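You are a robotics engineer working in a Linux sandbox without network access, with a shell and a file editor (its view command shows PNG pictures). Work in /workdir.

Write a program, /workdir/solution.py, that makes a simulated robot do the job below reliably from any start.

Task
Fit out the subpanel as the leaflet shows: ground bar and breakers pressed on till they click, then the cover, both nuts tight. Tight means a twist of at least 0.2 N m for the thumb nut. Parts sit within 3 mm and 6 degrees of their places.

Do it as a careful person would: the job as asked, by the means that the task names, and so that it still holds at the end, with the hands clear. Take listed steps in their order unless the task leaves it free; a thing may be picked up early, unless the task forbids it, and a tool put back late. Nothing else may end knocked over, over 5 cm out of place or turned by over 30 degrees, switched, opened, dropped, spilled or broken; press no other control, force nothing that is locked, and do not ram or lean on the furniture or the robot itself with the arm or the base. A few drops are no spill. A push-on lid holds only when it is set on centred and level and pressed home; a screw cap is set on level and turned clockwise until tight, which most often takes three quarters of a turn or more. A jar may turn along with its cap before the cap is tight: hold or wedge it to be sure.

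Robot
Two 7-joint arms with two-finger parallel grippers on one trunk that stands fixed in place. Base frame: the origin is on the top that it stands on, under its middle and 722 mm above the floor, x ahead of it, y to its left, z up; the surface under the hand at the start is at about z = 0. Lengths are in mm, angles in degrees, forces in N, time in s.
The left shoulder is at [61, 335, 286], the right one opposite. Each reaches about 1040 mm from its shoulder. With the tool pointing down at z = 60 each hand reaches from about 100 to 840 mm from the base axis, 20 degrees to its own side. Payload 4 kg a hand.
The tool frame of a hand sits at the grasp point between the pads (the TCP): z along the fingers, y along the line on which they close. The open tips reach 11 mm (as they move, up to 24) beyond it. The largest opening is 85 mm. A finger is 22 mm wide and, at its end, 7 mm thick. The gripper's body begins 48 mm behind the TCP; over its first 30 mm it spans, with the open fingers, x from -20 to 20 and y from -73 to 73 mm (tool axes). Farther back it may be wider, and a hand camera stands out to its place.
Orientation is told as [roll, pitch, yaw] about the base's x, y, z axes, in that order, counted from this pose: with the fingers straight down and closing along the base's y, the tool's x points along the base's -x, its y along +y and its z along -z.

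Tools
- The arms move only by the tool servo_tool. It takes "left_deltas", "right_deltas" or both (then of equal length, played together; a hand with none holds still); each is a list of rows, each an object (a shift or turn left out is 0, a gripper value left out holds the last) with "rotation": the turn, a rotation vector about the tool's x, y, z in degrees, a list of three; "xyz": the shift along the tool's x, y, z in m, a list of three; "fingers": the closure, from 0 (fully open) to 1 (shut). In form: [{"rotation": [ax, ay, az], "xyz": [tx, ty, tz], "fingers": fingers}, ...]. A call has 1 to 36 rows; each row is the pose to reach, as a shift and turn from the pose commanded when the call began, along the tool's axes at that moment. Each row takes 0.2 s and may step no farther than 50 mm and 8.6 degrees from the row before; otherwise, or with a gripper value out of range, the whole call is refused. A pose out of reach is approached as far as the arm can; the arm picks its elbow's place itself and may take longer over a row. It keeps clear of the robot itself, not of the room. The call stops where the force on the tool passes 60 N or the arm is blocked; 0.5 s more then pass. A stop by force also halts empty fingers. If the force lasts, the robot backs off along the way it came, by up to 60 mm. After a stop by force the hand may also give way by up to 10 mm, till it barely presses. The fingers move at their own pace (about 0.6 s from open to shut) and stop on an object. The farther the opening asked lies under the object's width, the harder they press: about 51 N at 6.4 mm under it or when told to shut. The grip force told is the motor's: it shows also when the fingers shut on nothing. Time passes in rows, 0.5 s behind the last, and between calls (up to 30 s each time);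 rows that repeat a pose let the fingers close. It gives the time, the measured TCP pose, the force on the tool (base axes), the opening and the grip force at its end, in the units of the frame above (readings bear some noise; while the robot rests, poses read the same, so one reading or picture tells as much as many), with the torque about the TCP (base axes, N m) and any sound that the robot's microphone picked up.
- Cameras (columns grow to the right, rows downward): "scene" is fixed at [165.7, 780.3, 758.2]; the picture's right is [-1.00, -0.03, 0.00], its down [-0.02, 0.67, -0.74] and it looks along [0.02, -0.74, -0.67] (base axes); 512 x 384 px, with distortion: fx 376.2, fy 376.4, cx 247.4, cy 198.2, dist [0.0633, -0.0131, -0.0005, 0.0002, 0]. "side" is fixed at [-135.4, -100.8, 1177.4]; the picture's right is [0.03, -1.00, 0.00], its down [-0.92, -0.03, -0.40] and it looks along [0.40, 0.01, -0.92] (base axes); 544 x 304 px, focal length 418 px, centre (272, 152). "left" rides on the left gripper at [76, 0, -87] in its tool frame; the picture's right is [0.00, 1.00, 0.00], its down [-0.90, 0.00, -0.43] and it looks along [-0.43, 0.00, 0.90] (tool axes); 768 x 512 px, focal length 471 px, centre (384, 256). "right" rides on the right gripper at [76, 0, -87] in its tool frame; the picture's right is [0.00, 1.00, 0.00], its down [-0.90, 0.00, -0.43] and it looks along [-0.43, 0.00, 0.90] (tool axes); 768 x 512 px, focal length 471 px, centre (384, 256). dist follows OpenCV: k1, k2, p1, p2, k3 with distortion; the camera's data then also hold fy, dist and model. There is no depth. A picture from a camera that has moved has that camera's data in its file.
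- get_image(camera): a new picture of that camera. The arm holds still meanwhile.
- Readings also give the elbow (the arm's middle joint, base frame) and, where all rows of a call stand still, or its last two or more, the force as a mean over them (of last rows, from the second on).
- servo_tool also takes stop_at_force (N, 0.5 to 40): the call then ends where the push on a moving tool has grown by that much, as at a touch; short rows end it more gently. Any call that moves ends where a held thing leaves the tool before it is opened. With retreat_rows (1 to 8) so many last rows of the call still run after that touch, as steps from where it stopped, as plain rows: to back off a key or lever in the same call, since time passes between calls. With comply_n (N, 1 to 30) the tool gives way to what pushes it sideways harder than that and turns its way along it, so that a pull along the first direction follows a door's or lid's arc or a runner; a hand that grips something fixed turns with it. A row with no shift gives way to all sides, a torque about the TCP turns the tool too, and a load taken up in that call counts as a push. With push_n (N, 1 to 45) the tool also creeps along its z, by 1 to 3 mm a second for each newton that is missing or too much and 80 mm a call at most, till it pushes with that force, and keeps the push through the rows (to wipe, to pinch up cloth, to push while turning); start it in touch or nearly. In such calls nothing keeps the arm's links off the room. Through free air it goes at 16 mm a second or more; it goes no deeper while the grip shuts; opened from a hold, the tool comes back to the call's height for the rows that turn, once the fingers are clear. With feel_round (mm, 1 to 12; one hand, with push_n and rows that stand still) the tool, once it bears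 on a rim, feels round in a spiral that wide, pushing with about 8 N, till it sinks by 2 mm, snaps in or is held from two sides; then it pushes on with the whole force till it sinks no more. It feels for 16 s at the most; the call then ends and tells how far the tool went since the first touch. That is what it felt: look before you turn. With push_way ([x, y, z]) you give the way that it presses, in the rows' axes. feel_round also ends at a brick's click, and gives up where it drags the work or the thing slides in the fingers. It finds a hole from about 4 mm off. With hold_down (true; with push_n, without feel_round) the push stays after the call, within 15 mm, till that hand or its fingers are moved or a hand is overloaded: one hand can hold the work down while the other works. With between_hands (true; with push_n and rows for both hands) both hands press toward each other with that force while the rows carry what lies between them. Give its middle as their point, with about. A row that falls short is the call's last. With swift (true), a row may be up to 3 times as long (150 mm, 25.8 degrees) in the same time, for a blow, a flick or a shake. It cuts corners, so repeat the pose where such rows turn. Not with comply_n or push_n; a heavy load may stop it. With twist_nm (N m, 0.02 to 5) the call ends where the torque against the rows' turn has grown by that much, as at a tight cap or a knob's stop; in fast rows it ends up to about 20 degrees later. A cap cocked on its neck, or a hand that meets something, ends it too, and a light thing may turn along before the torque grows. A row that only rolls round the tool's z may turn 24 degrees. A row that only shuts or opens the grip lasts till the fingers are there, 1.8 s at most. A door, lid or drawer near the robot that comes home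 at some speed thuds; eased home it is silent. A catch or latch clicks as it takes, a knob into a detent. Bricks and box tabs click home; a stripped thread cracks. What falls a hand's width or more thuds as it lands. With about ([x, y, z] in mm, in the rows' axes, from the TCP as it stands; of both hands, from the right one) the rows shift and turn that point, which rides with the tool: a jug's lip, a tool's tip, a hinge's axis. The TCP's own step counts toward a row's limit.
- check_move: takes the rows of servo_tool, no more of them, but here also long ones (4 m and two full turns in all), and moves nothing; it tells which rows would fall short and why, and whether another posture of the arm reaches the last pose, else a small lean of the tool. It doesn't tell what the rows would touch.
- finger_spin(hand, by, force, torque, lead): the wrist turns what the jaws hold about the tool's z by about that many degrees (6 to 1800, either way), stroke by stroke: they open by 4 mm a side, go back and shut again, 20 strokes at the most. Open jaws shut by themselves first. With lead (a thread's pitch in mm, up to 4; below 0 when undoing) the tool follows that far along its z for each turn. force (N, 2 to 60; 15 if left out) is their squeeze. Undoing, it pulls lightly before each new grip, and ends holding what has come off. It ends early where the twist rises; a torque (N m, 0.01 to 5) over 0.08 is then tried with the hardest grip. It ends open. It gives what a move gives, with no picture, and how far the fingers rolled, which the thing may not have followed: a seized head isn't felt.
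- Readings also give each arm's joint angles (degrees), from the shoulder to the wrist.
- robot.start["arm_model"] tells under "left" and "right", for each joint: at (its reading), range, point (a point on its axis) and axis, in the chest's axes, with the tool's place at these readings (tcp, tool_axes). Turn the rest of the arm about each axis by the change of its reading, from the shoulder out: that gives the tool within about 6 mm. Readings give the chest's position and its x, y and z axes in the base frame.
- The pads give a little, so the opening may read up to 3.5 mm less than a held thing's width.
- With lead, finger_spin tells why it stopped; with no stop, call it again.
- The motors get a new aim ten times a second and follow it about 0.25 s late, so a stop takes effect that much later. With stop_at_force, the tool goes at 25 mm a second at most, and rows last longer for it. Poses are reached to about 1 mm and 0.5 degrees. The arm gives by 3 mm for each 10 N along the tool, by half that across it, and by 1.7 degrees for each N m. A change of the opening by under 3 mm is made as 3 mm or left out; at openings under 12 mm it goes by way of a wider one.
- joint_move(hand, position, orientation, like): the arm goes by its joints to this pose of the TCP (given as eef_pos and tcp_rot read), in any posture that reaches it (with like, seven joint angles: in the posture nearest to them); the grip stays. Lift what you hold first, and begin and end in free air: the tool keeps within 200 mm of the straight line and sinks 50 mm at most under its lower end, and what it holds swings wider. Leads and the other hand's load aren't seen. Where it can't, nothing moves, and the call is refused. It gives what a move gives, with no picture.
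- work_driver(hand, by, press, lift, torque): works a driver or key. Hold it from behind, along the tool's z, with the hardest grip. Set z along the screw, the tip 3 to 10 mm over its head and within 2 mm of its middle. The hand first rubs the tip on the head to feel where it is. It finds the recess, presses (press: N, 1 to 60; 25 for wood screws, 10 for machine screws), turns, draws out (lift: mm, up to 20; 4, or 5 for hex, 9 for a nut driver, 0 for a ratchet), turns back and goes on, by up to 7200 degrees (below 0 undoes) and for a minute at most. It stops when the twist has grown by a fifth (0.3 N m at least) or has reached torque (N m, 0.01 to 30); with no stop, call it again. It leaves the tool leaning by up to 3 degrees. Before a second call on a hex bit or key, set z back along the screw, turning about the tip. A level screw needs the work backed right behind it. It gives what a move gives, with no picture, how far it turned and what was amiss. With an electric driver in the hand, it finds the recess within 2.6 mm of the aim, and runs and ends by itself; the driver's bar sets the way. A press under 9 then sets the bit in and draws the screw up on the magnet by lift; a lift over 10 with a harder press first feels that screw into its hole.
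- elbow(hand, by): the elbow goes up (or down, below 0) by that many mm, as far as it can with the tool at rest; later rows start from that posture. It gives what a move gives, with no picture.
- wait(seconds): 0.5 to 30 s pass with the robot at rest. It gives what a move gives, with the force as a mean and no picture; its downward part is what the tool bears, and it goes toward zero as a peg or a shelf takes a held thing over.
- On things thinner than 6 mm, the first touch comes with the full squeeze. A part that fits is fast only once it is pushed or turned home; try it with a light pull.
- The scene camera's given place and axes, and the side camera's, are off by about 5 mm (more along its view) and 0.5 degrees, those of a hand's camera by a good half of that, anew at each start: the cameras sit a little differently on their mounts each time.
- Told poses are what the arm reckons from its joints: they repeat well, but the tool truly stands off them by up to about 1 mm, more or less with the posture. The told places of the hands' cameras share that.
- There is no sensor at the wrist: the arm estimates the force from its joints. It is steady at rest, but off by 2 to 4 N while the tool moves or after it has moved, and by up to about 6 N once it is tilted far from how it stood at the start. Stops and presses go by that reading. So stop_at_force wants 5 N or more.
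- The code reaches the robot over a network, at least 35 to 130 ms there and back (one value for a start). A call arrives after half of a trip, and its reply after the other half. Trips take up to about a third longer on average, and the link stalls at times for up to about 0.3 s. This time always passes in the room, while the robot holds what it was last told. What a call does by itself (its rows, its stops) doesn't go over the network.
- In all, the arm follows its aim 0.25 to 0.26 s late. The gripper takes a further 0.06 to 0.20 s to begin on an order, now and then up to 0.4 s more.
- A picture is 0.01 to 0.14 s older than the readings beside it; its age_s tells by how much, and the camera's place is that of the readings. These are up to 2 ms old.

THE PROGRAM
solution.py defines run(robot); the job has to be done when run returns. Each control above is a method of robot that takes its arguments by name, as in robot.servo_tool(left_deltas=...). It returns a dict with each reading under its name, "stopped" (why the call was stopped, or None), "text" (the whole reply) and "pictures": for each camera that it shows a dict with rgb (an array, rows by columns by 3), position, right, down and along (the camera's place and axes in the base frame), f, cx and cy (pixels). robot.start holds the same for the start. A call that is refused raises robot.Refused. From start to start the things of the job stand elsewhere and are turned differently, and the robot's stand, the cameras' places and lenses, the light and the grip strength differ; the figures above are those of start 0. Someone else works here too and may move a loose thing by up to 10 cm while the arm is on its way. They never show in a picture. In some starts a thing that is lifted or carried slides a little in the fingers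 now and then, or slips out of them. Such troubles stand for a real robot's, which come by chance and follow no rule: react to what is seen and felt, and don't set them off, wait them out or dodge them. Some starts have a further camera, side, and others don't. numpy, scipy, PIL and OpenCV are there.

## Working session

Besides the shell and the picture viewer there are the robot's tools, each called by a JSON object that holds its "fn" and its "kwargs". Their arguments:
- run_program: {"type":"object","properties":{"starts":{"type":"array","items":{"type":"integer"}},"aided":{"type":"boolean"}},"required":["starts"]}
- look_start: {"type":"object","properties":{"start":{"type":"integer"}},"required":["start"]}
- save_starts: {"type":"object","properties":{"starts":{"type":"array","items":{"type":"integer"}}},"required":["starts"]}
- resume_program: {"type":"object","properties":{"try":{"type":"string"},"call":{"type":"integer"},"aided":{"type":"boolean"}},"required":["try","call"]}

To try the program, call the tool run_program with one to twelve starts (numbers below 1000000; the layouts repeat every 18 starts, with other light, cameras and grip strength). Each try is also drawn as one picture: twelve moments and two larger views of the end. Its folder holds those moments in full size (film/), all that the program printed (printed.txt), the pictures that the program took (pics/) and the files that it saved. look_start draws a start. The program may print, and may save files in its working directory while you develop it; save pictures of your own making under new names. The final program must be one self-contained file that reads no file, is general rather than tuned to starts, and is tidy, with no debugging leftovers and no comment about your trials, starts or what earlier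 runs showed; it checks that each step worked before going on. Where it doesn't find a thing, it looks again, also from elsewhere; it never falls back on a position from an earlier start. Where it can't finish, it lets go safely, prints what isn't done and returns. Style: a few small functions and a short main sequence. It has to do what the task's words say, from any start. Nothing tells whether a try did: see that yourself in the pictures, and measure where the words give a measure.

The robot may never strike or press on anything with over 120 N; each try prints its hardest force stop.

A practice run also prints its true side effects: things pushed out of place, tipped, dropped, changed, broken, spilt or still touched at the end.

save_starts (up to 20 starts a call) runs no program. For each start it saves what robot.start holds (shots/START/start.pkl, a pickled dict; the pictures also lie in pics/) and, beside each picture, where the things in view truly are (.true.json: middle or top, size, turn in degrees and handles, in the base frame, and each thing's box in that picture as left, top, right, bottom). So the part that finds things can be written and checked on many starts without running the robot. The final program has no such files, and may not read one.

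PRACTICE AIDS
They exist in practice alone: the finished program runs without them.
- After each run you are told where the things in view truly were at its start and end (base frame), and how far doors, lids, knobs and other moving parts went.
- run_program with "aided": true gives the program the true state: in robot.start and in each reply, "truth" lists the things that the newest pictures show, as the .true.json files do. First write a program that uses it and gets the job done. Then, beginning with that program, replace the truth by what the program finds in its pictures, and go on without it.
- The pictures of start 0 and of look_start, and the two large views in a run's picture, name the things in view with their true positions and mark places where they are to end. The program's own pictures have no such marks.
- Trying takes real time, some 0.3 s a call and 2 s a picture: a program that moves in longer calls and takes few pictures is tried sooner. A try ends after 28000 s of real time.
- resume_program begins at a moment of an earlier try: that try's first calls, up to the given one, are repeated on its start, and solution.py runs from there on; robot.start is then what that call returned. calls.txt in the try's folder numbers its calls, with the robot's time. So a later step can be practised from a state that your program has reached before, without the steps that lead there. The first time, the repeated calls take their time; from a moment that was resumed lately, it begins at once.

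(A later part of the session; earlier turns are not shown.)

{"fn": "run_program", "kwargs": {"starts": [73,74,78,79,80,81,82,84,86,87,88,89]}}

```text
start 73: the program ran to its end; ended at 1984 s after 776 calls; force stops 0; side effects: none; picture: runs/014_start73/film.png
truly, at the start (base frame, mm): panel cover middle [217.0, -579.0, 20.0], turned 138.0 degrees; forty amp breaker middle [145.0, 196.0, 25.0], turned 20.0 degrees; twenty amp breaker middle [241.0, 304.0, 12.0], turned 161.0 degrees; twenty amp breaker middle [360.0, 67.0, 12.0], turned 95.0 degrees; fifteen amp breaker middle [133.0, -16.0, 12.0], turned -83.0 degrees; twenty amp breaker middle [231.0, 27.0, 12.0], turned 89.0 degrees; fifteen amp breaker middle [331.0, 179.0, 12.0], turned 146.0 degrees; fifteen amp breaker middle [477.0, 180.0, 12.0], turned -32.0 degrees; ground bar middle [400.0, 313.0, 8.0], turned -176.0 degrees; thumb nut middle [562.0, -32.0, 9.0], turned 75.0 degrees; thumb nut middle [429.0, -29.0, 9.0], turned -22.0 degrees; subpanel leaflet middle [546.0, -290.0, 133.0], turned -80.0 degrees
truly, at the end (base frame, mm): panel cover middle [300.0, -180.0, 78.0], turned -90.0 degrees; forty amp breaker middle [274.0, -104.0, 53.0], turned -90.0 degrees; twenty amp breaker middle [274.0, -142.0, 53.0], turned -90.0 degrees; twenty amp breaker middle [274.0, -218.0, 53.0], turned -90.0 degrees; fifteen amp breaker middle [274.0, -269.0, 53.0], turned -90.0 degrees; twenty amp breaker middle [274.0, -167.0, 53.0], turned -90.0 degrees; fifteen amp breaker middle [274.0, -193.0, 53.0], turned -90.0 degrees; fifteen amp breaker middle [274.0, -243.0, 53.0], turned -90.0 degrees; ground bar middle [350.0, -180.0, 20.0], turned 90.0 degrees; thumb nut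 middle [300.0, -309.0, 77.0], turned -107.0 degrees; thumb nut middle [300.0, -51.0, 77.0], turned -141.0 degrees
The subpanel is fitted out. 1978.2

start 74: the program ran to its end; ended at 2214 s after 886 calls; force stops 0; side effects: none; picture: runs/014_start74/film.png
truly, at the start (base frame, mm): panel cover middle [323.0, -477.0, 20.0], turned -75.0 degrees; forty amp breaker middle [496.0, 195.0, 25.0], turned 152.0 degrees; twenty amp breaker middle [286.0, 340.0, 12.0], turned -135.0 degrees; twenty amp breaker middle [429.0, 355.0, 12.0], turned 121.0 degrees; fifteen amp breaker middle [22.0, 109.0, 12.0], turned 8.0 degrees; twenty amp breaker middle [383.0, 7.0, 12.0], turned -90.0 degrees; fifteen amp breaker middle [387.0, 168.0, 12.0], turned 35.0 degrees; fifteen amp breaker middle [19.0, 217.0, 12.0], turned 81.0 degrees; ground bar middle [426.0, -118.0, 8.0], turned -32.0 degrees; thumb nut middle [116.0, 105.0, 9.0], turned 18.0 degrees; thumb nut middle [450.0, 67.0, 9.0], turned 160.0 degrees; subpanel leaflet middle [617.0, -196.0, 133.0], turned -85.0 degrees; batten rest middle [334.0, -449.0, 6.0], turned -96.0 degrees
truly, at the end (base frame, mm): panel cover middle [249.0, -129.0, 78.0], turned -90.0 degrees; forty amp breaker middle [224.0, -54.0, 53.0], turned -90.0 degrees; twenty amp breaker middle [224.0, -92.0, 53.0], turned -90.0 degrees; twenty amp breaker middle [224.0, -117.0, 53.0], turned -90.0 degrees; fifteen amp breaker middle [224.0, -193.0, 53.0], turned -90.0 degrees; twenty amp breaker middle [224.0, -168.0, 53.0], turned -90.0 degrees; fifteen amp breaker middle [224.0, -143.0, 53.0], turned -90.0 degrees; fifteen amp breaker middle [224.0, -219.0, 53.0], turned -90.0 degrees; ground bar middle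 [300.0, -130.0, 20.0], turned -90.0 degrees; thumb nut middle [250.0, -1.0, 77.0], turned -150.0 degrees; thumb nut middle [250.0, -259.0, 77.0], turned 34.0 degrees
The subpanel is fitted out. 2208.2

start 78: the program ran to its end; ended at 2183 s after 853 calls; force stops 0; side effects: none; picture: runs/014_start78/film.png
truly, at the start (base frame, mm): panel cover middle [321.0, -248.0, 21.0], turned -78.0 degrees; forty amp breaker middle [410.0, 658.0, 25.0], turned -90.0 degrees; twenty amp breaker middle [264.0, 643.0, 12.0], turned -6.0 degrees; twenty amp breaker middle [105.0, 441.0, 12.0], turned -162.0 degrees; fifteen amp breaker middle [153.0, 557.0, 12.0], turned -74.0 degrees; twenty amp breaker middle [406.0, 392.0, 12.0], turned 167.0 degrees; fifteen amp breaker middle [110.0, 217.0, 12.0], turned -9.0 degrees; fifteen amp breaker middle [584.0, 408.0, 12.0], turned 88.0 degrees; ground bar middle [462.0, 125.0, 8.0], turned 43.0 degrees; thumb nut middle [165.0, 296.0, 9.0], turned -122.0 degrees; thumb nut middle [343.0, 309.0, 9.0], turned -4.0 degrees; subpanel leaflet middle [646.0, 61.0, 133.0], turned -90.0 degrees; batten rest middle [369.0, -195.0, 6.0], turned -81.0 degrees
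truly, at the end (base frame, mm): panel cover middle [301.0, 120.0, 78.0], turned -90.0 degrees; forty amp breaker middle [274.0, 196.0, 53.0], turned -90.0 degrees; twenty amp breaker middle [274.0, 82.0, 53.0], turned -90.0 degrees; twenty amp breaker middle [274.0, 133.0, 53.0], turned -90.0 degrees; fifteen amp breaker middle [274.0, 56.0, 53.0], turned -90.0 degrees; twenty amp breaker middle [274.0, 158.0, 53.0], turned -90.0 degrees; fifteen amp breaker middle [274.0, 107.0, 53.0], turned -90.0 degrees; fifteen amp breaker middle [274.0, 31.0, 53.0], turned -90.0 degrees; ground bar middle [350.0, 120.0, 20.0], turned 90.0 degrees; thumb nut middle [300.0, -9.0, 77.0], turned 84.0 degrees; thumb nut middle [300.0, 249.0, 77.0], turned 167.0 degrees
The subpanel is fitted out. 2178.4

start 79: the program ran to its end; ended at 2012 s after 771 calls; force stops 0; side effects: none; picture: runs/014_start79/film.png
truly, at the start (base frame, mm): panel cover middle [265.0, -302.0, 23.0], turned 106.0 degrees; forty amp breaker middle [355.0, 469.0, 25.0], turned -168.0 degrees; twenty amp breaker middle [528.0, 290.0, 12.0], turned -115.0 degrees; twenty amp breaker middle [260.0, 181.0, 37.0], turned -85.0 degrees; fifteen amp breaker middle [382.0, 352.0, 12.0], turned -52.0 degrees; twenty amp breaker middle [219.0, 408.0, 12.0], turned -23.0 degrees; fifteen amp breaker middle [477.0, 182.0, 12.0], turned 96.0 degrees; fifteen amp breaker middle [501.0, 106.0, 12.0], turned 173.0 degrees; ground bar middle [99.0, 179.0, 8.0], turned 126.0 degrees; thumb nut middle [275.0, 538.0, 9.0], turned -119.0 degrees; thumb nut middle [366.0, 234.0, 9.0], turned -19.0 degrees; subpanel leaflet middle [677.0, -50.0, 133.0], turned -89.0 degrees
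truly, at the end (base frame, mm): panel cover middle [300.0, 20.0, 78.0], turned -90.0 degrees; forty amp breaker middle [274.0, 96.0, 53.0], turned -90.0 degrees; twenty amp breaker middle [274.0, 58.0, 53.0], turned -90.0 degrees; twenty amp breaker middle [274.0, 33.0, 53.0], turned -90.0 degrees; fifteen amp breaker middle [274.0, -43.0, 53.0], turned -90.0 degrees; twenty amp breaker middle [274.0, -18.0, 53.0], turned -90.0 degrees; fifteen amp breaker middle [274.0, 7.0, 53.0], turned -90.0 degrees; fifteen amp breaker middle [274.0, -69.0, 53.0], turned -91.0 degrees; ground bar middle [350.0, 20.0, 20.0], turned 90.0 degrees; thumb nut middle [300.0, -109.0, 77.0], turned 98.0 degrees; thumb nut middle [300.0, 149.0, 77.0], turned -120.0 degrees
The subpanel is fitted out. 2007.0

start 80: the program ran to its end; ended at 1488 s after 731 calls; force stops 0; side effects: none; picture: runs/014_start80/film.png
truly, at the start (base frame, mm): panel cover middle [881.0, -68.0, 19.0], turned 3.0 degrees; forty amp breaker middle [183.0, -45.0, 25.0], turned -110.0 degrees; twenty amp breaker middle [118.0, -202.0, 12.0], turned 167.0 degrees; twenty amp breaker middle [406.0, -226.0, 12.0], turned -66.0 degrees; fifteen amp breaker middle [575.0, 152.0, 12.0], turned -109.0 degrees; twenty amp breaker middle [375.0, 65.0, 12.0], turned -83.0 degrees; fifteen amp breaker middle [112.0, 202.0, 12.0], turned -68.0 degrees; fifteen amp breaker middle [368.0, 340.0, 12.0], turned 90.0 degrees; ground bar middle [253.0, 99.0, 8.0], turned 159.0 degrees; thumb nut middle [98.0, 10.0, 9.0], turned -92.0 degrees; thumb nut middle [80.0, -117.0, 9.0], turned 165.0 degrees; subpanel leaflet middle [651.0, 336.0, 133.0], turned -4.0 degrees
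truly, at the end (base frame, mm): panel cover middle [881.0, -68.0, 19.0], turned 3.0 degrees; forty amp breaker middle [504.0, -26.0, 53.0], turned 0.0 degrees; twenty amp breaker middle [567.0, -26.0, 53.0], turned 0.0 degrees; twenty amp breaker middle [542.0, -26.0, 53.0], turned 0.0 degrees; fifteen amp breaker middle [593.0, -26.0, 53.0], turned 0.0 degrees; twenty amp breaker middle [618.0, -26.0, 53.0], turned 0.0 degrees; fifteen amp breaker middle [669.0, -26.0, 53.0], turned 0.0 degrees; fifteen amp breaker middle [643.0, -26.0, 53.0], turned 0.0 degrees; ground bar middle [580.0, 50.0, 20.0], turned 180.0 degrees; thumb nut middle [98.0, 10.0, 9.0], turned -92.0 degrees; thumb nut middle [80.0, -117.0, 9.0], turned 165.0 degrees
Stopped: the cover could not be fitted. Not fitted: cover, thumb nut, thumb nut. 1481.3

start 81: the program ran to its end; ended at 2037 s after 774 calls; force stops 0; side effects: none; picture: runs/014_start81/film.png
truly, at the start (base frame, mm): panel cover middle [297.0, -412.0, 24.0], turned -159.0 degrees; forty amp breaker middle [211.0, 356.0, 25.0], turned 167.0 degrees; twenty amp breaker middle [333.0, 407.0, 12.0], turned -6.0 degrees; twenty amp breaker middle [477.0, -195.0, 12.0], turned -126.0 degrees; fifteen amp breaker middle [218.0, 219.0, 12.0], turned -20.0 degrees; twenty amp breaker middle [515.0, 177.0, 12.0], turned 83.0 degrees; fifteen amp breaker middle [486.0, 77.0, 12.0], turned 4.0 degrees; fifteen amp breaker middle [382.0, 185.0, 12.0], turned 76.0 degrees; ground bar middle [163.0, 73.0, 8.0], turned -50.0 degrees; thumb nut middle [326.0, 292.0, 9.0], turned 165.0 degrees; thumb nut middle [298.0, 150.0, 9.0], turned 164.0 degrees; subpanel leaflet middle [678.0, -39.0, 133.0],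 turned -91.0 degrees; batten rest middle [261.0, -349.0, 6.0], turned -65.0 degrees
truly, at the end (base frame, mm): panel cover middle [300.0, -79.0, 78.0], turned -90.0 degrees; forty amp breaker middle [274.0, -4.0, 53.0], turned -90.0 degrees; twenty amp breaker middle [274.0, -118.0, 53.0], turned -90.0 degrees; twenty amp breaker middle [274.0, -42.0, 53.0], turned -90.0 degrees; fifteen amp breaker middle [274.0, -169.0, 54.0], turned -90.0 degrees; twenty amp breaker middle [274.0, -67.0, 53.0], turned -90.0 degrees; fifteen amp breaker middle [274.0, -93.0, 53.0], turned -90.0 degrees; fifteen amp breaker middle [274.0, -143.0, 53.0], turned -90.0 degrees; ground bar middle [350.0, -80.0, 20.0], turned 90.0 degrees; thumb nut middle [300.0, -209.0, 77.0], turned 33.0 degrees; thumb nut middle [300.0, 49.0, 77.0], turned 76.0 degrees
The subpanel is fitted out. 2031.3

start 82: the program ran to its end; ended at 1899 s after 718 calls; force stops 0; side effects: none; picture: runs/014_start82/film.png
truly, at the start (base frame, mm): panel cover middle [486.0, -492.0, 24.0], turned -95.0 degrees; forty amp breaker middle [-36.0, 166.0, 25.0], turned 164.0 degrees; twenty amp breaker middle [305.0, 202.0, 12.0], turned -137.0 degrees; twenty amp breaker middle [181.0, 114.0, 12.0], turned -70.0 degrees; fifteen amp breaker middle [134.0, -15.0, 12.0], turned -166.0 degrees; twenty amp breaker middle [428.0, -64.0, 12.0], turned 72.0 degrees; fifteen amp breaker middle [106.0, 208.0, 12.0], turned -17.0 degrees; fifteen amp breaker middle [-81.0, -115.0, 12.0], turned -25.0 degrees; ground bar middle [318.0, 64.0, 8.0], turned -31.0 degrees; thumb nut middle [267.0, 1.0, 9.0], turned -61.0 degrees; thumb nut middle [130.0, -166.0, 9.0], turned 159.0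 degrees; batten rest middle [502.0, -457.0, 6.0], turned -53.0 degrees; subpanel leaflet middle [650.0, 10.0, 133.0], turned -47.0 degrees
truly, at the end (base frame, mm): panel cover middle [338.0, -198.0, 78.0], turned -45.0 degrees; forty amp breaker middle [267.0, -162.0, 53.0], turned -45.0 degrees; twenty amp breaker middle [294.0, -189.0, 53.0], turned -45.0 degrees; twenty amp breaker middle [348.0, -243.0, 53.0], turned -45.0 degrees; fifteen amp breaker middle [330.0, -225.0, 53.0], turned -45.0 degrees; twenty amp breaker middle [312.0, -207.0, 53.0], turned -45.0 degrees; fifteen amp breaker middle [384.0, -279.0, 53.0], turned -45.0 degrees; fifteen amp breaker middle [366.0, -261.0, 53.0], turned -45.0 degrees; ground bar middle [375.0, -163.0, 20.0], turned -45.0 degrees; thumb nut middle [248.0, -107.0, 77.0], turned -108.0 degrees; thumb nut middle [431.0, -289.0, 77.0], turned 68.0 degrees
The subpanel is fitted out. 1893.9

start 84: the program ran to its end; ended at 1649 s after 621 calls; force stops 0; side effects: none; picture: runs/014_start84/film.png
truly, at the start (base frame, mm): panel cover middle [282.0, -515.0, 22.0], turned -28.0 degrees; forty amp breaker middle [346.0, 332.0, 25.0], turned 7.0 degrees; twenty amp breaker middle [150.0, 170.0, 12.0], turned 159.0 degrees; twenty amp breaker middle [169.0, -128.0, 37.0], turned -2.0 degrees; fifteen amp breaker middle [472.0, 81.0, 12.0], turned -51.0 degrees; twenty amp breaker middle [324.0, 151.0, 12.0], turned -60.0 degrees; fifteen amp breaker middle [263.0, 85.0, 37.0], turned -96.0 degrees; fifteen amp breaker middle [172.0, 357.0, 12.0], turned 175.0 degrees; ground bar middle [519.0, 295.0, 8.0], turned -136.0 degrees; thumb nut middle [348.0, 420.0, 9.0], turned 133.0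 degrees; thumb nut middle [227.0, 261.0, 9.0], turned 174.0 degrees; subpanel leaflet middle [659.0, -117.0, 133.0], turned -95.0 degrees
truly, at the end (base frame, mm): panel cover middle [300.0, -79.0, 78.0], turned -90.0 degrees; forty amp breaker middle [274.0, -4.0, 53.0], turned -90.0 degrees; twenty amp breaker middle [274.0, -118.0, 53.0], turned -90.0 degrees; twenty amp breaker middle [274.0, -42.0, 53.0], turned -90.0 degrees; fifteen amp breaker middle [274.0, -169.0, 53.0], turned -90.0 degrees; twenty amp breaker middle [274.0, -67.0, 53.0], turned -90.0 degrees; fifteen amp breaker middle [274.0, -93.0, 53.0], turned -90.0 degrees; fifteen amp breaker middle [274.0, -144.0, 53.0], turned -90.0 degrees; ground bar middle [350.0, -80.0, 20.0], turned -90.0 degrees; thumb nut middle [300.0, -209.0, 77.0], turned 16.0 degrees; thumb nut middle [300.0, 49.0, 77.0], turned 12.0 degrees
The subpanel is fitted out. 1643.6

start 86: the program ran to its end; ended at 2127 s after 999 calls; force stops 0; side effects: wj nut2 is still touched; picture: runs/014_start86/film.png
truly, at the start (base frame, mm): panel cover middle [882.0, -201.0, 24.0], turned -82.0 degrees; forty amp breaker middle [422.0, -279.0, 25.0], turned -115.0 degrees; twenty amp breaker middle [288.0, -277.0, 12.0], turned -101.0 degrees; twenty amp breaker middle [684.0, 103.0, 12.0], turned 173.0 degrees; fifteen amp breaker middle [280.0, 59.0, 12.0], turned 11.0 degrees; twenty amp breaker middle [126.0, -68.0, 12.0], turned 153.0 degrees; fifteen amp breaker middle [432.0, -29.0, 12.0], turned 123.0 degrees; fifteen amp breaker middle [237.0, 186.0, 12.0], turned -60.0 degrees; ground bar middle [428.0, 82.0, 8.0], turned 180.0 degrees; thumb nut middle [445.0, -190.0, 9.0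], turned -95.0 degrees; thumb nut middle [357.0, -147.0, 9.0], turned 118.0 degrees; subpanel leaflet middle [680.0, 298.0, 133.0], turned -7.0 degrees
truly, at the end (base frame, mm): panel cover middle [629.0, -51.0, 78.0], turned 0.0 degrees; forty amp breaker middle [554.0, -76.0, 53.0], turned 0.0 degrees; twenty amp breaker middle [592.0, -76.0, 53.0], turned 0.0 degrees; twenty amp breaker middle [668.0, -76.0, 53.0], turned 0.0 degrees; fifteen amp breaker middle [643.0, -76.0, 53.0], turned 0.0 degrees; twenty amp breaker middle [617.0, -76.0, 53.0], turned 0.0 degrees; fifteen amp breaker middle [694.0, -76.0, 53.0], turned 0.0 degrees; fifteen amp breaker middle [719.0, -76.0, 53.0], turned 0.0 degrees; ground bar middle [630.0, 0.0, 20.0], turned 0.0 degrees; thumb nut middle [501.0, -50.0, 77.0], turned -118.0 degrees; thumb nut middle [759.0, -50.0, 81.0], turned -10.0 degrees; batten rest middle [917.0, -95.0, 6.0], turned 4.0 degrees; subpanel leaflet middle [680.0, 298.0, 133.0], turned -7.0 degrees
abort setbacks

start 87: the program ran to its end; ended at 1902 s after 749 calls; force stops 0; side effects: none; picture: runs/014_start87/film.png
truly, at the start (base frame, mm): panel cover middle [247.0, -28.0, 24.0], turned -173.0 degrees; forty amp breaker middle [177.0, 693.0, 25.0], turned 108.0 degrees; twenty amp breaker middle [257.0, 451.0, 12.0], turned 153.0 degrees; twenty amp breaker middle [445.0, 211.0, 12.0], turned -75.0 degrees; fifteen amp breaker middle [451.0, 401.0, 12.0], turned -105.0 degrees; twenty amp breaker middle [284.0, 563.0, 12.0], turned 97.0 degrees; fifteen amp breaker middle [412.0, 487.0, 12.0], turned 150.0 degrees; fifteen amp breaker middle [448.0, 652.0, 12.0], turned -39.0 degrees; ground bar middle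 [568.0, 468.0, 8.0], turned 35.0 degrees; thumb nut middle [66.0, 497.0, 9.0], turned -22.0 degrees; thumb nut middle [115.0, 558.0, 9.0], turned -72.0 degrees; batten rest middle [241.0, -59.0, 6.0], turned -75.0 degrees; subpanel leaflet middle [644.0, 125.0, 133.0], turned -82.0 degrees
truly, at the end (base frame, mm): panel cover middle [301.0, 220.0, 78.0], turned -90.0 degrees; forty amp breaker middle [274.0, 296.0, 53.0], turned -90.0 degrees; twenty amp breaker middle [274.0, 182.0, 53.0], turned -90.0 degrees; twenty amp breaker middle [274.0, 233.0, 53.0], turned -90.0 degrees; fifteen amp breaker middle [274.0, 207.0, 54.0], turned -89.0 degrees; twenty amp breaker middle [274.0, 258.0, 53.0], turned -90.0 degrees; fifteen amp breaker middle [274.0, 157.0, 53.0], turned -90.0 degrees; fifteen amp breaker middle [274.0, 131.0, 54.0], turned -89.0 degrees; ground bar middle [350.0, 220.0, 20.0], turned -90.0 degrees; thumb nut middle [300.0, 349.0, 77.0], turned -140.0 degrees; thumb nut middle [300.0, 91.0, 77.0], turned 175.0 degrees
The subpanel is fitted out. 1896.3

start 88: the program ran to its end; ended at 216 s after 85 calls; force stops 0; side effects: none; picture: runs/014_start88/film.png
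truly, at the start (base frame, mm): panel cover middle [344.0, -420.0, 21.0], turned -38.0 degrees; forty amp breaker middle [542.0, 356.0, 25.0], turned 86.0 degrees; twenty amp breaker middle [146.0, 223.0, 12.0], turned -60.0 degrees; twenty amp breaker middle [434.0, 159.0, 12.0], turned -116.0 degrees; fifteen amp breaker middle [477.0, 455.0, 12.0], turned 158.0 degrees; twenty amp breaker middle [460.0, -30.0, 12.0], turned 98.0 degrees; fifteen amp breaker middle [359.0, 353.0, 12.0], turned -153.0 degrees; fifteen amp breaker middle [441.0, 236.0, 12.0], turned -18.0 degrees; ground bar middle [191.0, 433.0, 8.0], turned -107.0 degrees; thumb nut middle [364.0, 479.0, 9.0], turned 139.0 degrees; thumb nut middle [350.0, 246.0, 9.0], turned 112.0 degrees; subpanel leaflet middle [658.0, 32.0, 133.0], turned -84.0 degrees
truly, at the end (base frame, mm): panel cover middle [344.0, -420.0, 21.0], turned -38.0 degrees; forty amp breaker middle [542.0, 356.0, 25.0], turned 86.0 degrees; twenty amp breaker middle [146.0, 223.0, 12.0], turned -60.0 degrees; twenty amp breaker middle [434.0, 159.0, 12.0], turned -116.0 degrees; fifteen amp breaker middle [477.0, 455.0, 12.0], turned 158.0 degrees; twenty amp breaker middle [460.0, -30.0, 12.0], turned 98.0 degrees; fifteen amp breaker middle [359.0, 353.0, 12.0], turned -153.0 degrees; fifteen amp breaker middle [441.0, 236.0, 12.0], turned -18.0 degrees; ground bar middle [191.0, 433.0, 8.0], turned -107.0 degrees; thumb nut middle [364.0, 479.0, 9.0], turned 139.0 degrees; thumb nut middle [350.0, 246.0, 9.0], turned 112.0 degrees
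Stopped: the ground bar could not be fitted. Not fitted: ground bar, 40 A breaker, 20 A breaker, 20 A breaker, 20 A breaker, 15 A breaker, 15 A breaker, 15 A breaker, cover, thumb nut, thumb nut. 207.9

start 89: the program ran to its end; ended at 2190 s after 1011 calls; force stops 0; side effects: wj nut1 is still touched; picture: runs/014_start89/film.png
truly, at the start (base frame, mm): panel cover middle [927.0, -162.0, 24.0], turned -56.0 degrees; forty amp breaker middle [140.0, -94.0, 25.0], turned 43.0 degrees; twenty amp breaker middle [312.0, -252.0, 12.0], turned -132.0 degrees; twenty amp breaker middle [336.0, 215.0, 12.0], turned 112.0 degrees; fifteen amp breaker middle [327.0, 81.0, 12.0], turned -17.0 degrees; twenty amp breaker middle [503.0, -204.0, 12.0], turned 163.0 degrees; fifteen amp breaker middle [148.0, 72.0, 12.0], turned 6.0 degrees; fifteen amp breaker middle [447.0, 63.0, 12.0], turned -111.0 degrees; ground bar middle [229.0, 208.0, 8.0], turned -84.0 degrees; thumb nut middle [311.0, 6.0, 9.0], turned 33.0 degrees; thumb nut middle [360.0, -74.0, 9.0], turned -175.0 degrees; subpanel leaflet middle [685.0, 290.0, 133.0], turned -5.0 degrees
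truly, at the end (base frame, mm): panel cover middle [630.0, -51.0, 78.0], turned 0.0 degrees; forty amp breaker middle [554.0, -76.0, 53.0], turned 0.0 degrees; twenty amp breaker middle [592.0, -76.0, 53.0], turned 0.0 degrees; twenty amp breaker middle [617.0, -76.0, 53.0], turned 0.0 degrees; fifteen amp breaker middle [643.0, -76.0, 53.0], turned 0.0 degrees; twenty amp breaker middle [668.0, -76.0, 53.0], turned 0.0 degrees; fifteen amp breaker middle [719.0, -76.0, 53.0], turned 0.0 degrees; fifteen amp breaker middle [693.0, -76.0, 53.0], turned 0.0 degrees; ground bar middle [630.0, 0.0, 20.0], turned 0.0 degrees; thumb nut middle [759.0, -50.0, 81.0], turned 44.0 degrees; thumb nut middle [501.0, -50.0, 77.0], turned 117.0 degrees; batten rest middle [927.0, -63.0, 6.0], turned 14.0 degrees; subpanel leaflet middle [685.0, 290.0, 133.0], turned -5.0 degrees
abort setbacks
```

```bash
cd /workdir; for s in 73 74 78 79 80 81 82 84 86 87 88 89; do echo "== $s  clicks $(grep -c 'heard' runs/014_start$s/log.txt) feel $(grep -c feel_round runs/014_start$s/log.txt) refused $(grep -c REFUSED runs/014_start$s/log.txt)"; grep -E "PRINT|END" runs/014_start$s/log.txt | cut -c1-150 | awk '{k=$0; sub(/^ *[0-9]+ c[0-9]+ /,"",k); if(k!=p) print; p=k}'; done
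```

```text
== 73  clicks 8 feel 2 refused 0
  1203 c569 PRINT Setback: something is in the way on the bench.
  1418 c677 PRINT Setback: there is no room to take the thumb nut this way.
  1978 c774 PRINT The subpanel is fitted out.
  1984 c776 END cpu 270.62
== 74  clicks 8 feel 3 refused 6
   324 c140 PRINT Setback: the ground bar sits askew in the fingers.
   960 c437 PRINT Setback: the fingers missed the 20 A breaker.
   978 c444 PRINT Setback: the 20 A breaker does not lie as expected.
  1404 c656 PRINT Setback: something is in the way on the bench.
  2208 c884 PRINT The subpanel is fitted out.
  2214 c886 END cpu 345.08
== 78  clicks 10 feel 4 refused 5
   446 c201 PRINT Setback: the 40 A breaker slipped out.
   821 c390 PRINT Setback: the 20 A breaker slipped out.
  1036 c493 PRINT Setback: the 15 A breaker slipped out.
  2178 c851 PRINT The subpanel is fitted out.
  2183 c853 END cpu 325.41
== 79  clicks 8 feel 1 refused 2
   574 c243 PRINT Setback: the 40 A breaker slipped out.
   862 c383 PRINT Setback: there is no room to take the 20 A breaker this way.
  1321 c611 PRINT Setback: the 15 A breaker slipped out.
  2007 c769 PRINT The subpanel is fitted out.
  2012 c771 END cpu 308.43
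== 80  clicks 8 feel 0 refused 0
   740 c365 PRINT Setback: something is in the way on the bench.
  1105 c540 PRINT Setback: the right arm found no free way.
  1473 c722 PRINT Setback: no cover can be reached.
  1481 c729 PRINT Stopped: the cover could not be fitted. Not fitted: cover, thumb nut, thumb nut.
  1488 c731 END cpu 269.15
== 81  clicks 9 feel 4 refused 0
   829 c371 PRINT Setback: something is in the way on the bench.
  1760 c736 PRINT Setback: the fingers missed the thumb nut.
  1768 c740 PRINT Setback: the thumb nut does not lie as expected.
  2031 c772 PRINT The subpanel is fitted out.
  2037 c774 END cpu 337.78
== 82  clicks 8 feel 0 refused 1
   779 c355 PRINT Setback: the fingers missed the 20 A breaker.
   798 c362 PRINT Setback: the 20 A breaker does not lie as expected.
  1894 c716 PRINT The subpanel is fitted out.
  1899 c718 END cpu 271.92
== 84  clicks 8 feel 2 refused 0
   234 c92 PRINT Setback: the fingers missed the ground bar.
   255 c99 PRINT Setback: the ground bar does not lie as expected.
  1644 c619 PRINT The subpanel is fitted out.
  1649 c621 END cpu 188.34
== 86  clicks 8 feel 2 refused 10
   967 c481 PRINT Setback: the fingers missed the 15 A breaker.
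   982 c488 PRINT Setback: the 15 A breaker does not lie as expected.
  1751 c769 PRINT Setback: the thumb nut did not come tight.
  1776 c784 PRINT Setback: the right hand did not arrive: stopped in row 3 (right hand): the arm was blocked; the commanded pose is now the measured o
  1853 c832 PRINT Setback: the right hand did not arrive: it fell short.
  1890 c855 PRINT Setback: the right hand did not arrive: stopped in row 3 (right hand): the arm was blocked; the commanded pose is now the measured o
  1996 c921 PRINT Setback: the right hand did not arrive: it fell short.
  2033 c940 PRINT Setback: the right hand did not arrive: stopped in row 3 (right hand): the arm was blocked; the commanded pose is now the measured o
  2065 c959 PRINT Setback: the right hand did not arrive: it fell short.
  2095 c979 PRINT Setback: the right hand did not arrive: stopped in row 3 (right hand): the arm was blocked; the commanded pose is now the measured o
  2127 c999 PRINT Setback: the right hand did not arrive: it fell short.
  2127 c999 END cpu 286.59
== 87  clicks 10 feel 2 refused 1
   764 c356 PRINT Setback: the 20 A breaker slipped out.
  1896 c747 PRINT The subpanel is fitted out.
  1901 c749 END cpu 229.4
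== 88  clicks 0 feel 0 refused 0
   153 c75 PRINT Setback: no ground bar can be reached.
   208 c84 PRINT Stopped: the ground bar could not be fitted. Not fitted: ground bar, 40 A breaker, 20 A breaker, 20 A breaker, 20 A breaker, 15 A bre
   216 c85 END cpu 82.64
== 89  clicks 8 feel 2 refused 11
  1299 c660 PRINT Setback: the right arm was stopped: stopped (right hand): the arm was blocked; the commanded pose is now the measured one.
  1724 c757 PRINT Setback: the thumb nut did not come tight.
  1760 c775 PRINT Setback: the right hand did not arrive: stopped in row 3 (right hand): the arm was blocked; the commanded pose is now the measured o
  1799 c797 PRINT Setback: the right hand did not arrive: it fell short.
  1855 c823 PRINT Setback: the right hand did not arrive: stopped in row 3 (right hand): the arm was blocked; the commanded pose is now the measured o
  1903 c846 PRINT Setback: the right hand did not arrive: it fell short.
  1942 c866 PRINT Setback: the right hand did not arrive: stopped in row 3 (right hand): the arm was blocked; the commanded pose is now the measured o
  1981 c888 PRINT Setback: the right hand did not arrive: it fell short.
  2012 c907 PRINT Setback: the right hand did not arrive: stopped in row 3 (right hand): the arm was blocked; the commanded pose is now the measured o
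  2054 c929 PRINT Setback: the right hand did not arrive: stopped in row 4 (right hand): the arm was blocked; the commanded pose is now the measured o
  2086 c949 PRINT Setback: the right hand did not arrive: it fell short.
  2120 c968 PRINT Setback: the right hand did not arrive: stopped in row 3 (right hand): the arm was blocked; the commanded pose is now the measured o
  2190 c1011 PRINT Setback: the right hand did not arrive: stopped in row 3 (right hand): the arm was blocked; the commanded pose is now the measured 
  2190 c1011 END cpu 333.96
```

```bash
cd /workdir && cat lg.sh; sh lg.sh 014_start86 1370 1780 420 | grep -v "pic \|seen" | head -70
```

```text
# lg.sh RUN_START FROM TO : log lines by call number
awk -v a=$2 -v b=$3 '{c=substr($2,2)+0; if(c>=a&&c<=b)print}' runs/$1/log.txt | sed "s/{'stop_at_force': /{/; s/the force on the tool changed by as much as was asked.*got/FORCE/; s/; the commanded pose is now the measured one//; s/, / /g; s/  */ /g" | cut -c1-${4:-170}
```

View /workdir/runs/014_start87/film.png

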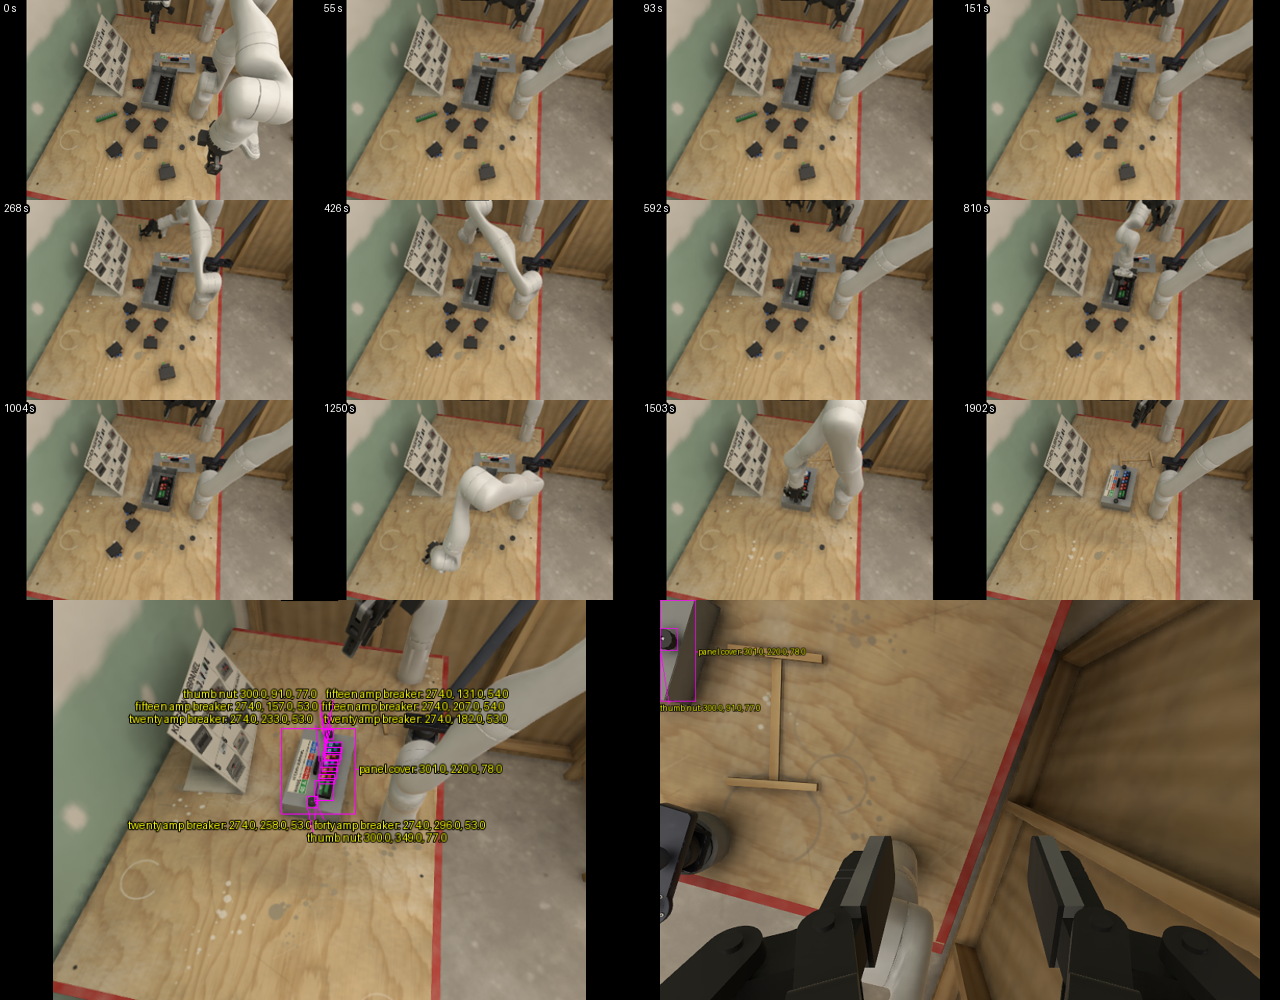

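```bash
cd /workdir && for s in 87 81 78; do echo == $s; grep heard runs/014_start$s/log.txt | sed 's/, / /g; s/  */ /g' | cut -c1-200; done; grep -n "PLAN thumb" runs/014_start86/log.txt | head -4 | cut -c1-200
```

```text
== 87
 374 c164 servo r [350.2 218.5 51.5 0.6 0.2 -90.0] F [0.4 -1.4 12.9] w 12.0 ['heard: snap']
 500 c230 servo r [274.5 294.9 93.6 0.0 0.9 -89.9] F [-2.3 -10.8 29.1] w 42.0 ['heard: snap']
 631 c293 servo r [274.5 256.6 87.3 0.1 0.8 -90.3] F [-1.7 -5.6 26.4] w 42.0 ['heard: snap']
 821 c392 servo r [274.5 231.9 87.5 -0.1 0.2 -90.0] F [-2.5 -6.9 20.7] w 42.0 ['heard: snap']
 995 c475 servo r [274.5 181.1 87.3 0.2 0.1 -90.2] F [-1.9 -5.8 18.2] w 42.0 ['heard: snap']
 1122 c532 servo l [275.6 208.4 89.2 0.2 1.5 89.6] F [1.0 -0.5 1.5] w 42.0 {'feel_round': 3} stopped in row 2 (left hand): it sank and bears again or is held from two sides; the commanded pose is now 
 1123 c533 servo l [275.6 207.9 89.0 0.2 1.4 89.7] F [0.5 -1.4 5.9] w 42.0 ['heard: snap']
 1227 c585 servo l [274.5 155.9 87.6 0.1 0.2 90.2] F [-2.8 2.8 25.0] w 42.0 ['heard: snap']
 1333 c641 servo l [274.4 130.6 93.5 -0.2 0.7 90.2] F [0.8 5.1 19.8] w 42.0 ['heard: snap']
 1854 c745 finge l [300.7 90.7 97.9 1.5 0.2 89.6] F [0.1 -0.1 -0.2] w 26.4 {'by': 720} it has come off its thread and is still held ['heard: pop' 'fingers rolled: 330.0' 'strokes: 4' 'stopped: it has 
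== 81
 448 c181 servo l [351.0 -80.7 51.1 0.0 -0.0 -90.1] F [-4.1 5.1 29.1] w 12.0 ['heard: snap']
 547 c233 servo l [274.7 -4.1 87.1 0.1 0.1 -90.1] F [-2.9 0.7 25.1] w 42.0 ['heard: snap']
 660 c288 servo r [273.5 -42.0 87.1 1.0 1.2 -89.8] F [-0.5 -2.3 24.9] w 42.0 ['heard: snap']
 781 c348 servo l [274.8 -67.9 87.1 0.3 -0.3 -90.2] F [-1.7 3.4 18.5] w 42.0 ['heard: snap']
 959 c437 servo l [274.8 -119.1 87.2 -0.2 -0.1 90.1] F [-0.1 3.2 15.8] w 42.0 ['heard: snap']
 1143 c516 servo l [274.7 -92.9 87.1 -0.3 0.4 90.3] F [-3.0 3.4 21.0] w 42.0 ['heard: snap']
 1316 c596 servo l [275.0 -143.4 87.6 0.0 0.1 90.1] F [-0.9 4.3 23.5] w 42.0 ['heard: snap']
 1479 c681 servo l [274.8 -169.2 87.0 -0.3 0.7 90.1] F [-1.0 7.2 30.3] w 42.0 ['heard: snap']
 2019 c770 finge r [300.1 -208.3 96.8 0.4 0.9 150.4] F [-1.0 -0.7 2.0] w 26.0 {'by': 720} it has come off its thread and is still held ['heard: pop' 'fingers rolled: 0.0' 'strokes: 1' 'stopped: it has
== 78
 367 c163 servo l [348.9 120.4 51.4 0.9 -0.0 -90.1] F [-4.5 0.9 25.7] w 12.0 ['heard: snap']
 568 c262 servo l [273.2 197.4 94.8 0.2 0.8 -90.1] F [-0.5 -1.8 19.7] w 42.0 ['heard: snap']
 672 c315 servo l [272.9 158.8 87.5 1.1 -0.0 -89.6] F [1.2 5.5 24.3] w 42.0 ['heard: snap']
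 792 c374 servo l [273.1 133.1 90.9 0.8 0.5 -89.7] F [-2.9 4.4 25.1] w 42.0 ['heard: snap']
 956 c455 servo l [273.7 82.9 87.7 0.3 0.2 90.2] F [-4.4 4.3 20.6] w 42.0 ['heard: snap']
 1036 c492 joint l [413.7 355.5 191.9 2.0 -2.4 -38.3] F [-2.1 3.3 0.7] w 39.3 ['heard: thud']
 1251 c582 servo l [272.8 107.4 93.5 1.3 0.1 -89.6] F [-0.1 3.5 24.3] w 42.0 ['heard: snap']
 1339 c623 servo l [426.3 428.3 141.2 0.8 -43.9 -135.3] F [0.0 3.4 -0.1] w 62.8 ['heard: thud']
 1451 c682 servo l [273.6 57.9 87.5 0.1 0.2 90.3] F [-4.8 7.1 28.4] w 42.0 ['heard: snap']
 1619 c755 servo l [273.3 32.4 87.2 0.0 0.4 90.1] F [-4.0 7.5 27.5] w 42.0 ['heard: snap']
847:  1393 c710 PLAN thumb nut right w26 sp16 lean 0/0 cost 33 [444.1, -190.9, 0.0, 0.0, 0.0, -4.7] -> SEAT [501.1, -50.7, 68.2, 0.1, -0.1, -0.1] cpu 2
879:  1626 c737 PLAN thumb nut right w26 sp16 lean 10/10 cost 169 [358.5, -147.5, 0.0, 0.0, 0.0, 14.6] -> SEAT [759.5, -51.3, 68.4, 0.1, -0.1, -0.1] cpu 0
929:  1759 c776 PLAN thumb nut right w26 sp16 lean 16/10 cost 98 [762.1, -49.4, 71.0, -8.5, -6.7, 86.4] -> SEAT [759.5, -51.3, 68.4, 0.1, -0.1, -0.1] cpu 0
965:  1805 c804 PLAN thumb nut right w26 sp16 lean 17/10 cost 41 [761.4, -49.5, 71.7, 6.1, -4.0, -18.3] -> SEAT [759.5, -51.3, 68.4, 0.1, -0.1, -0.1] cpu 0
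```

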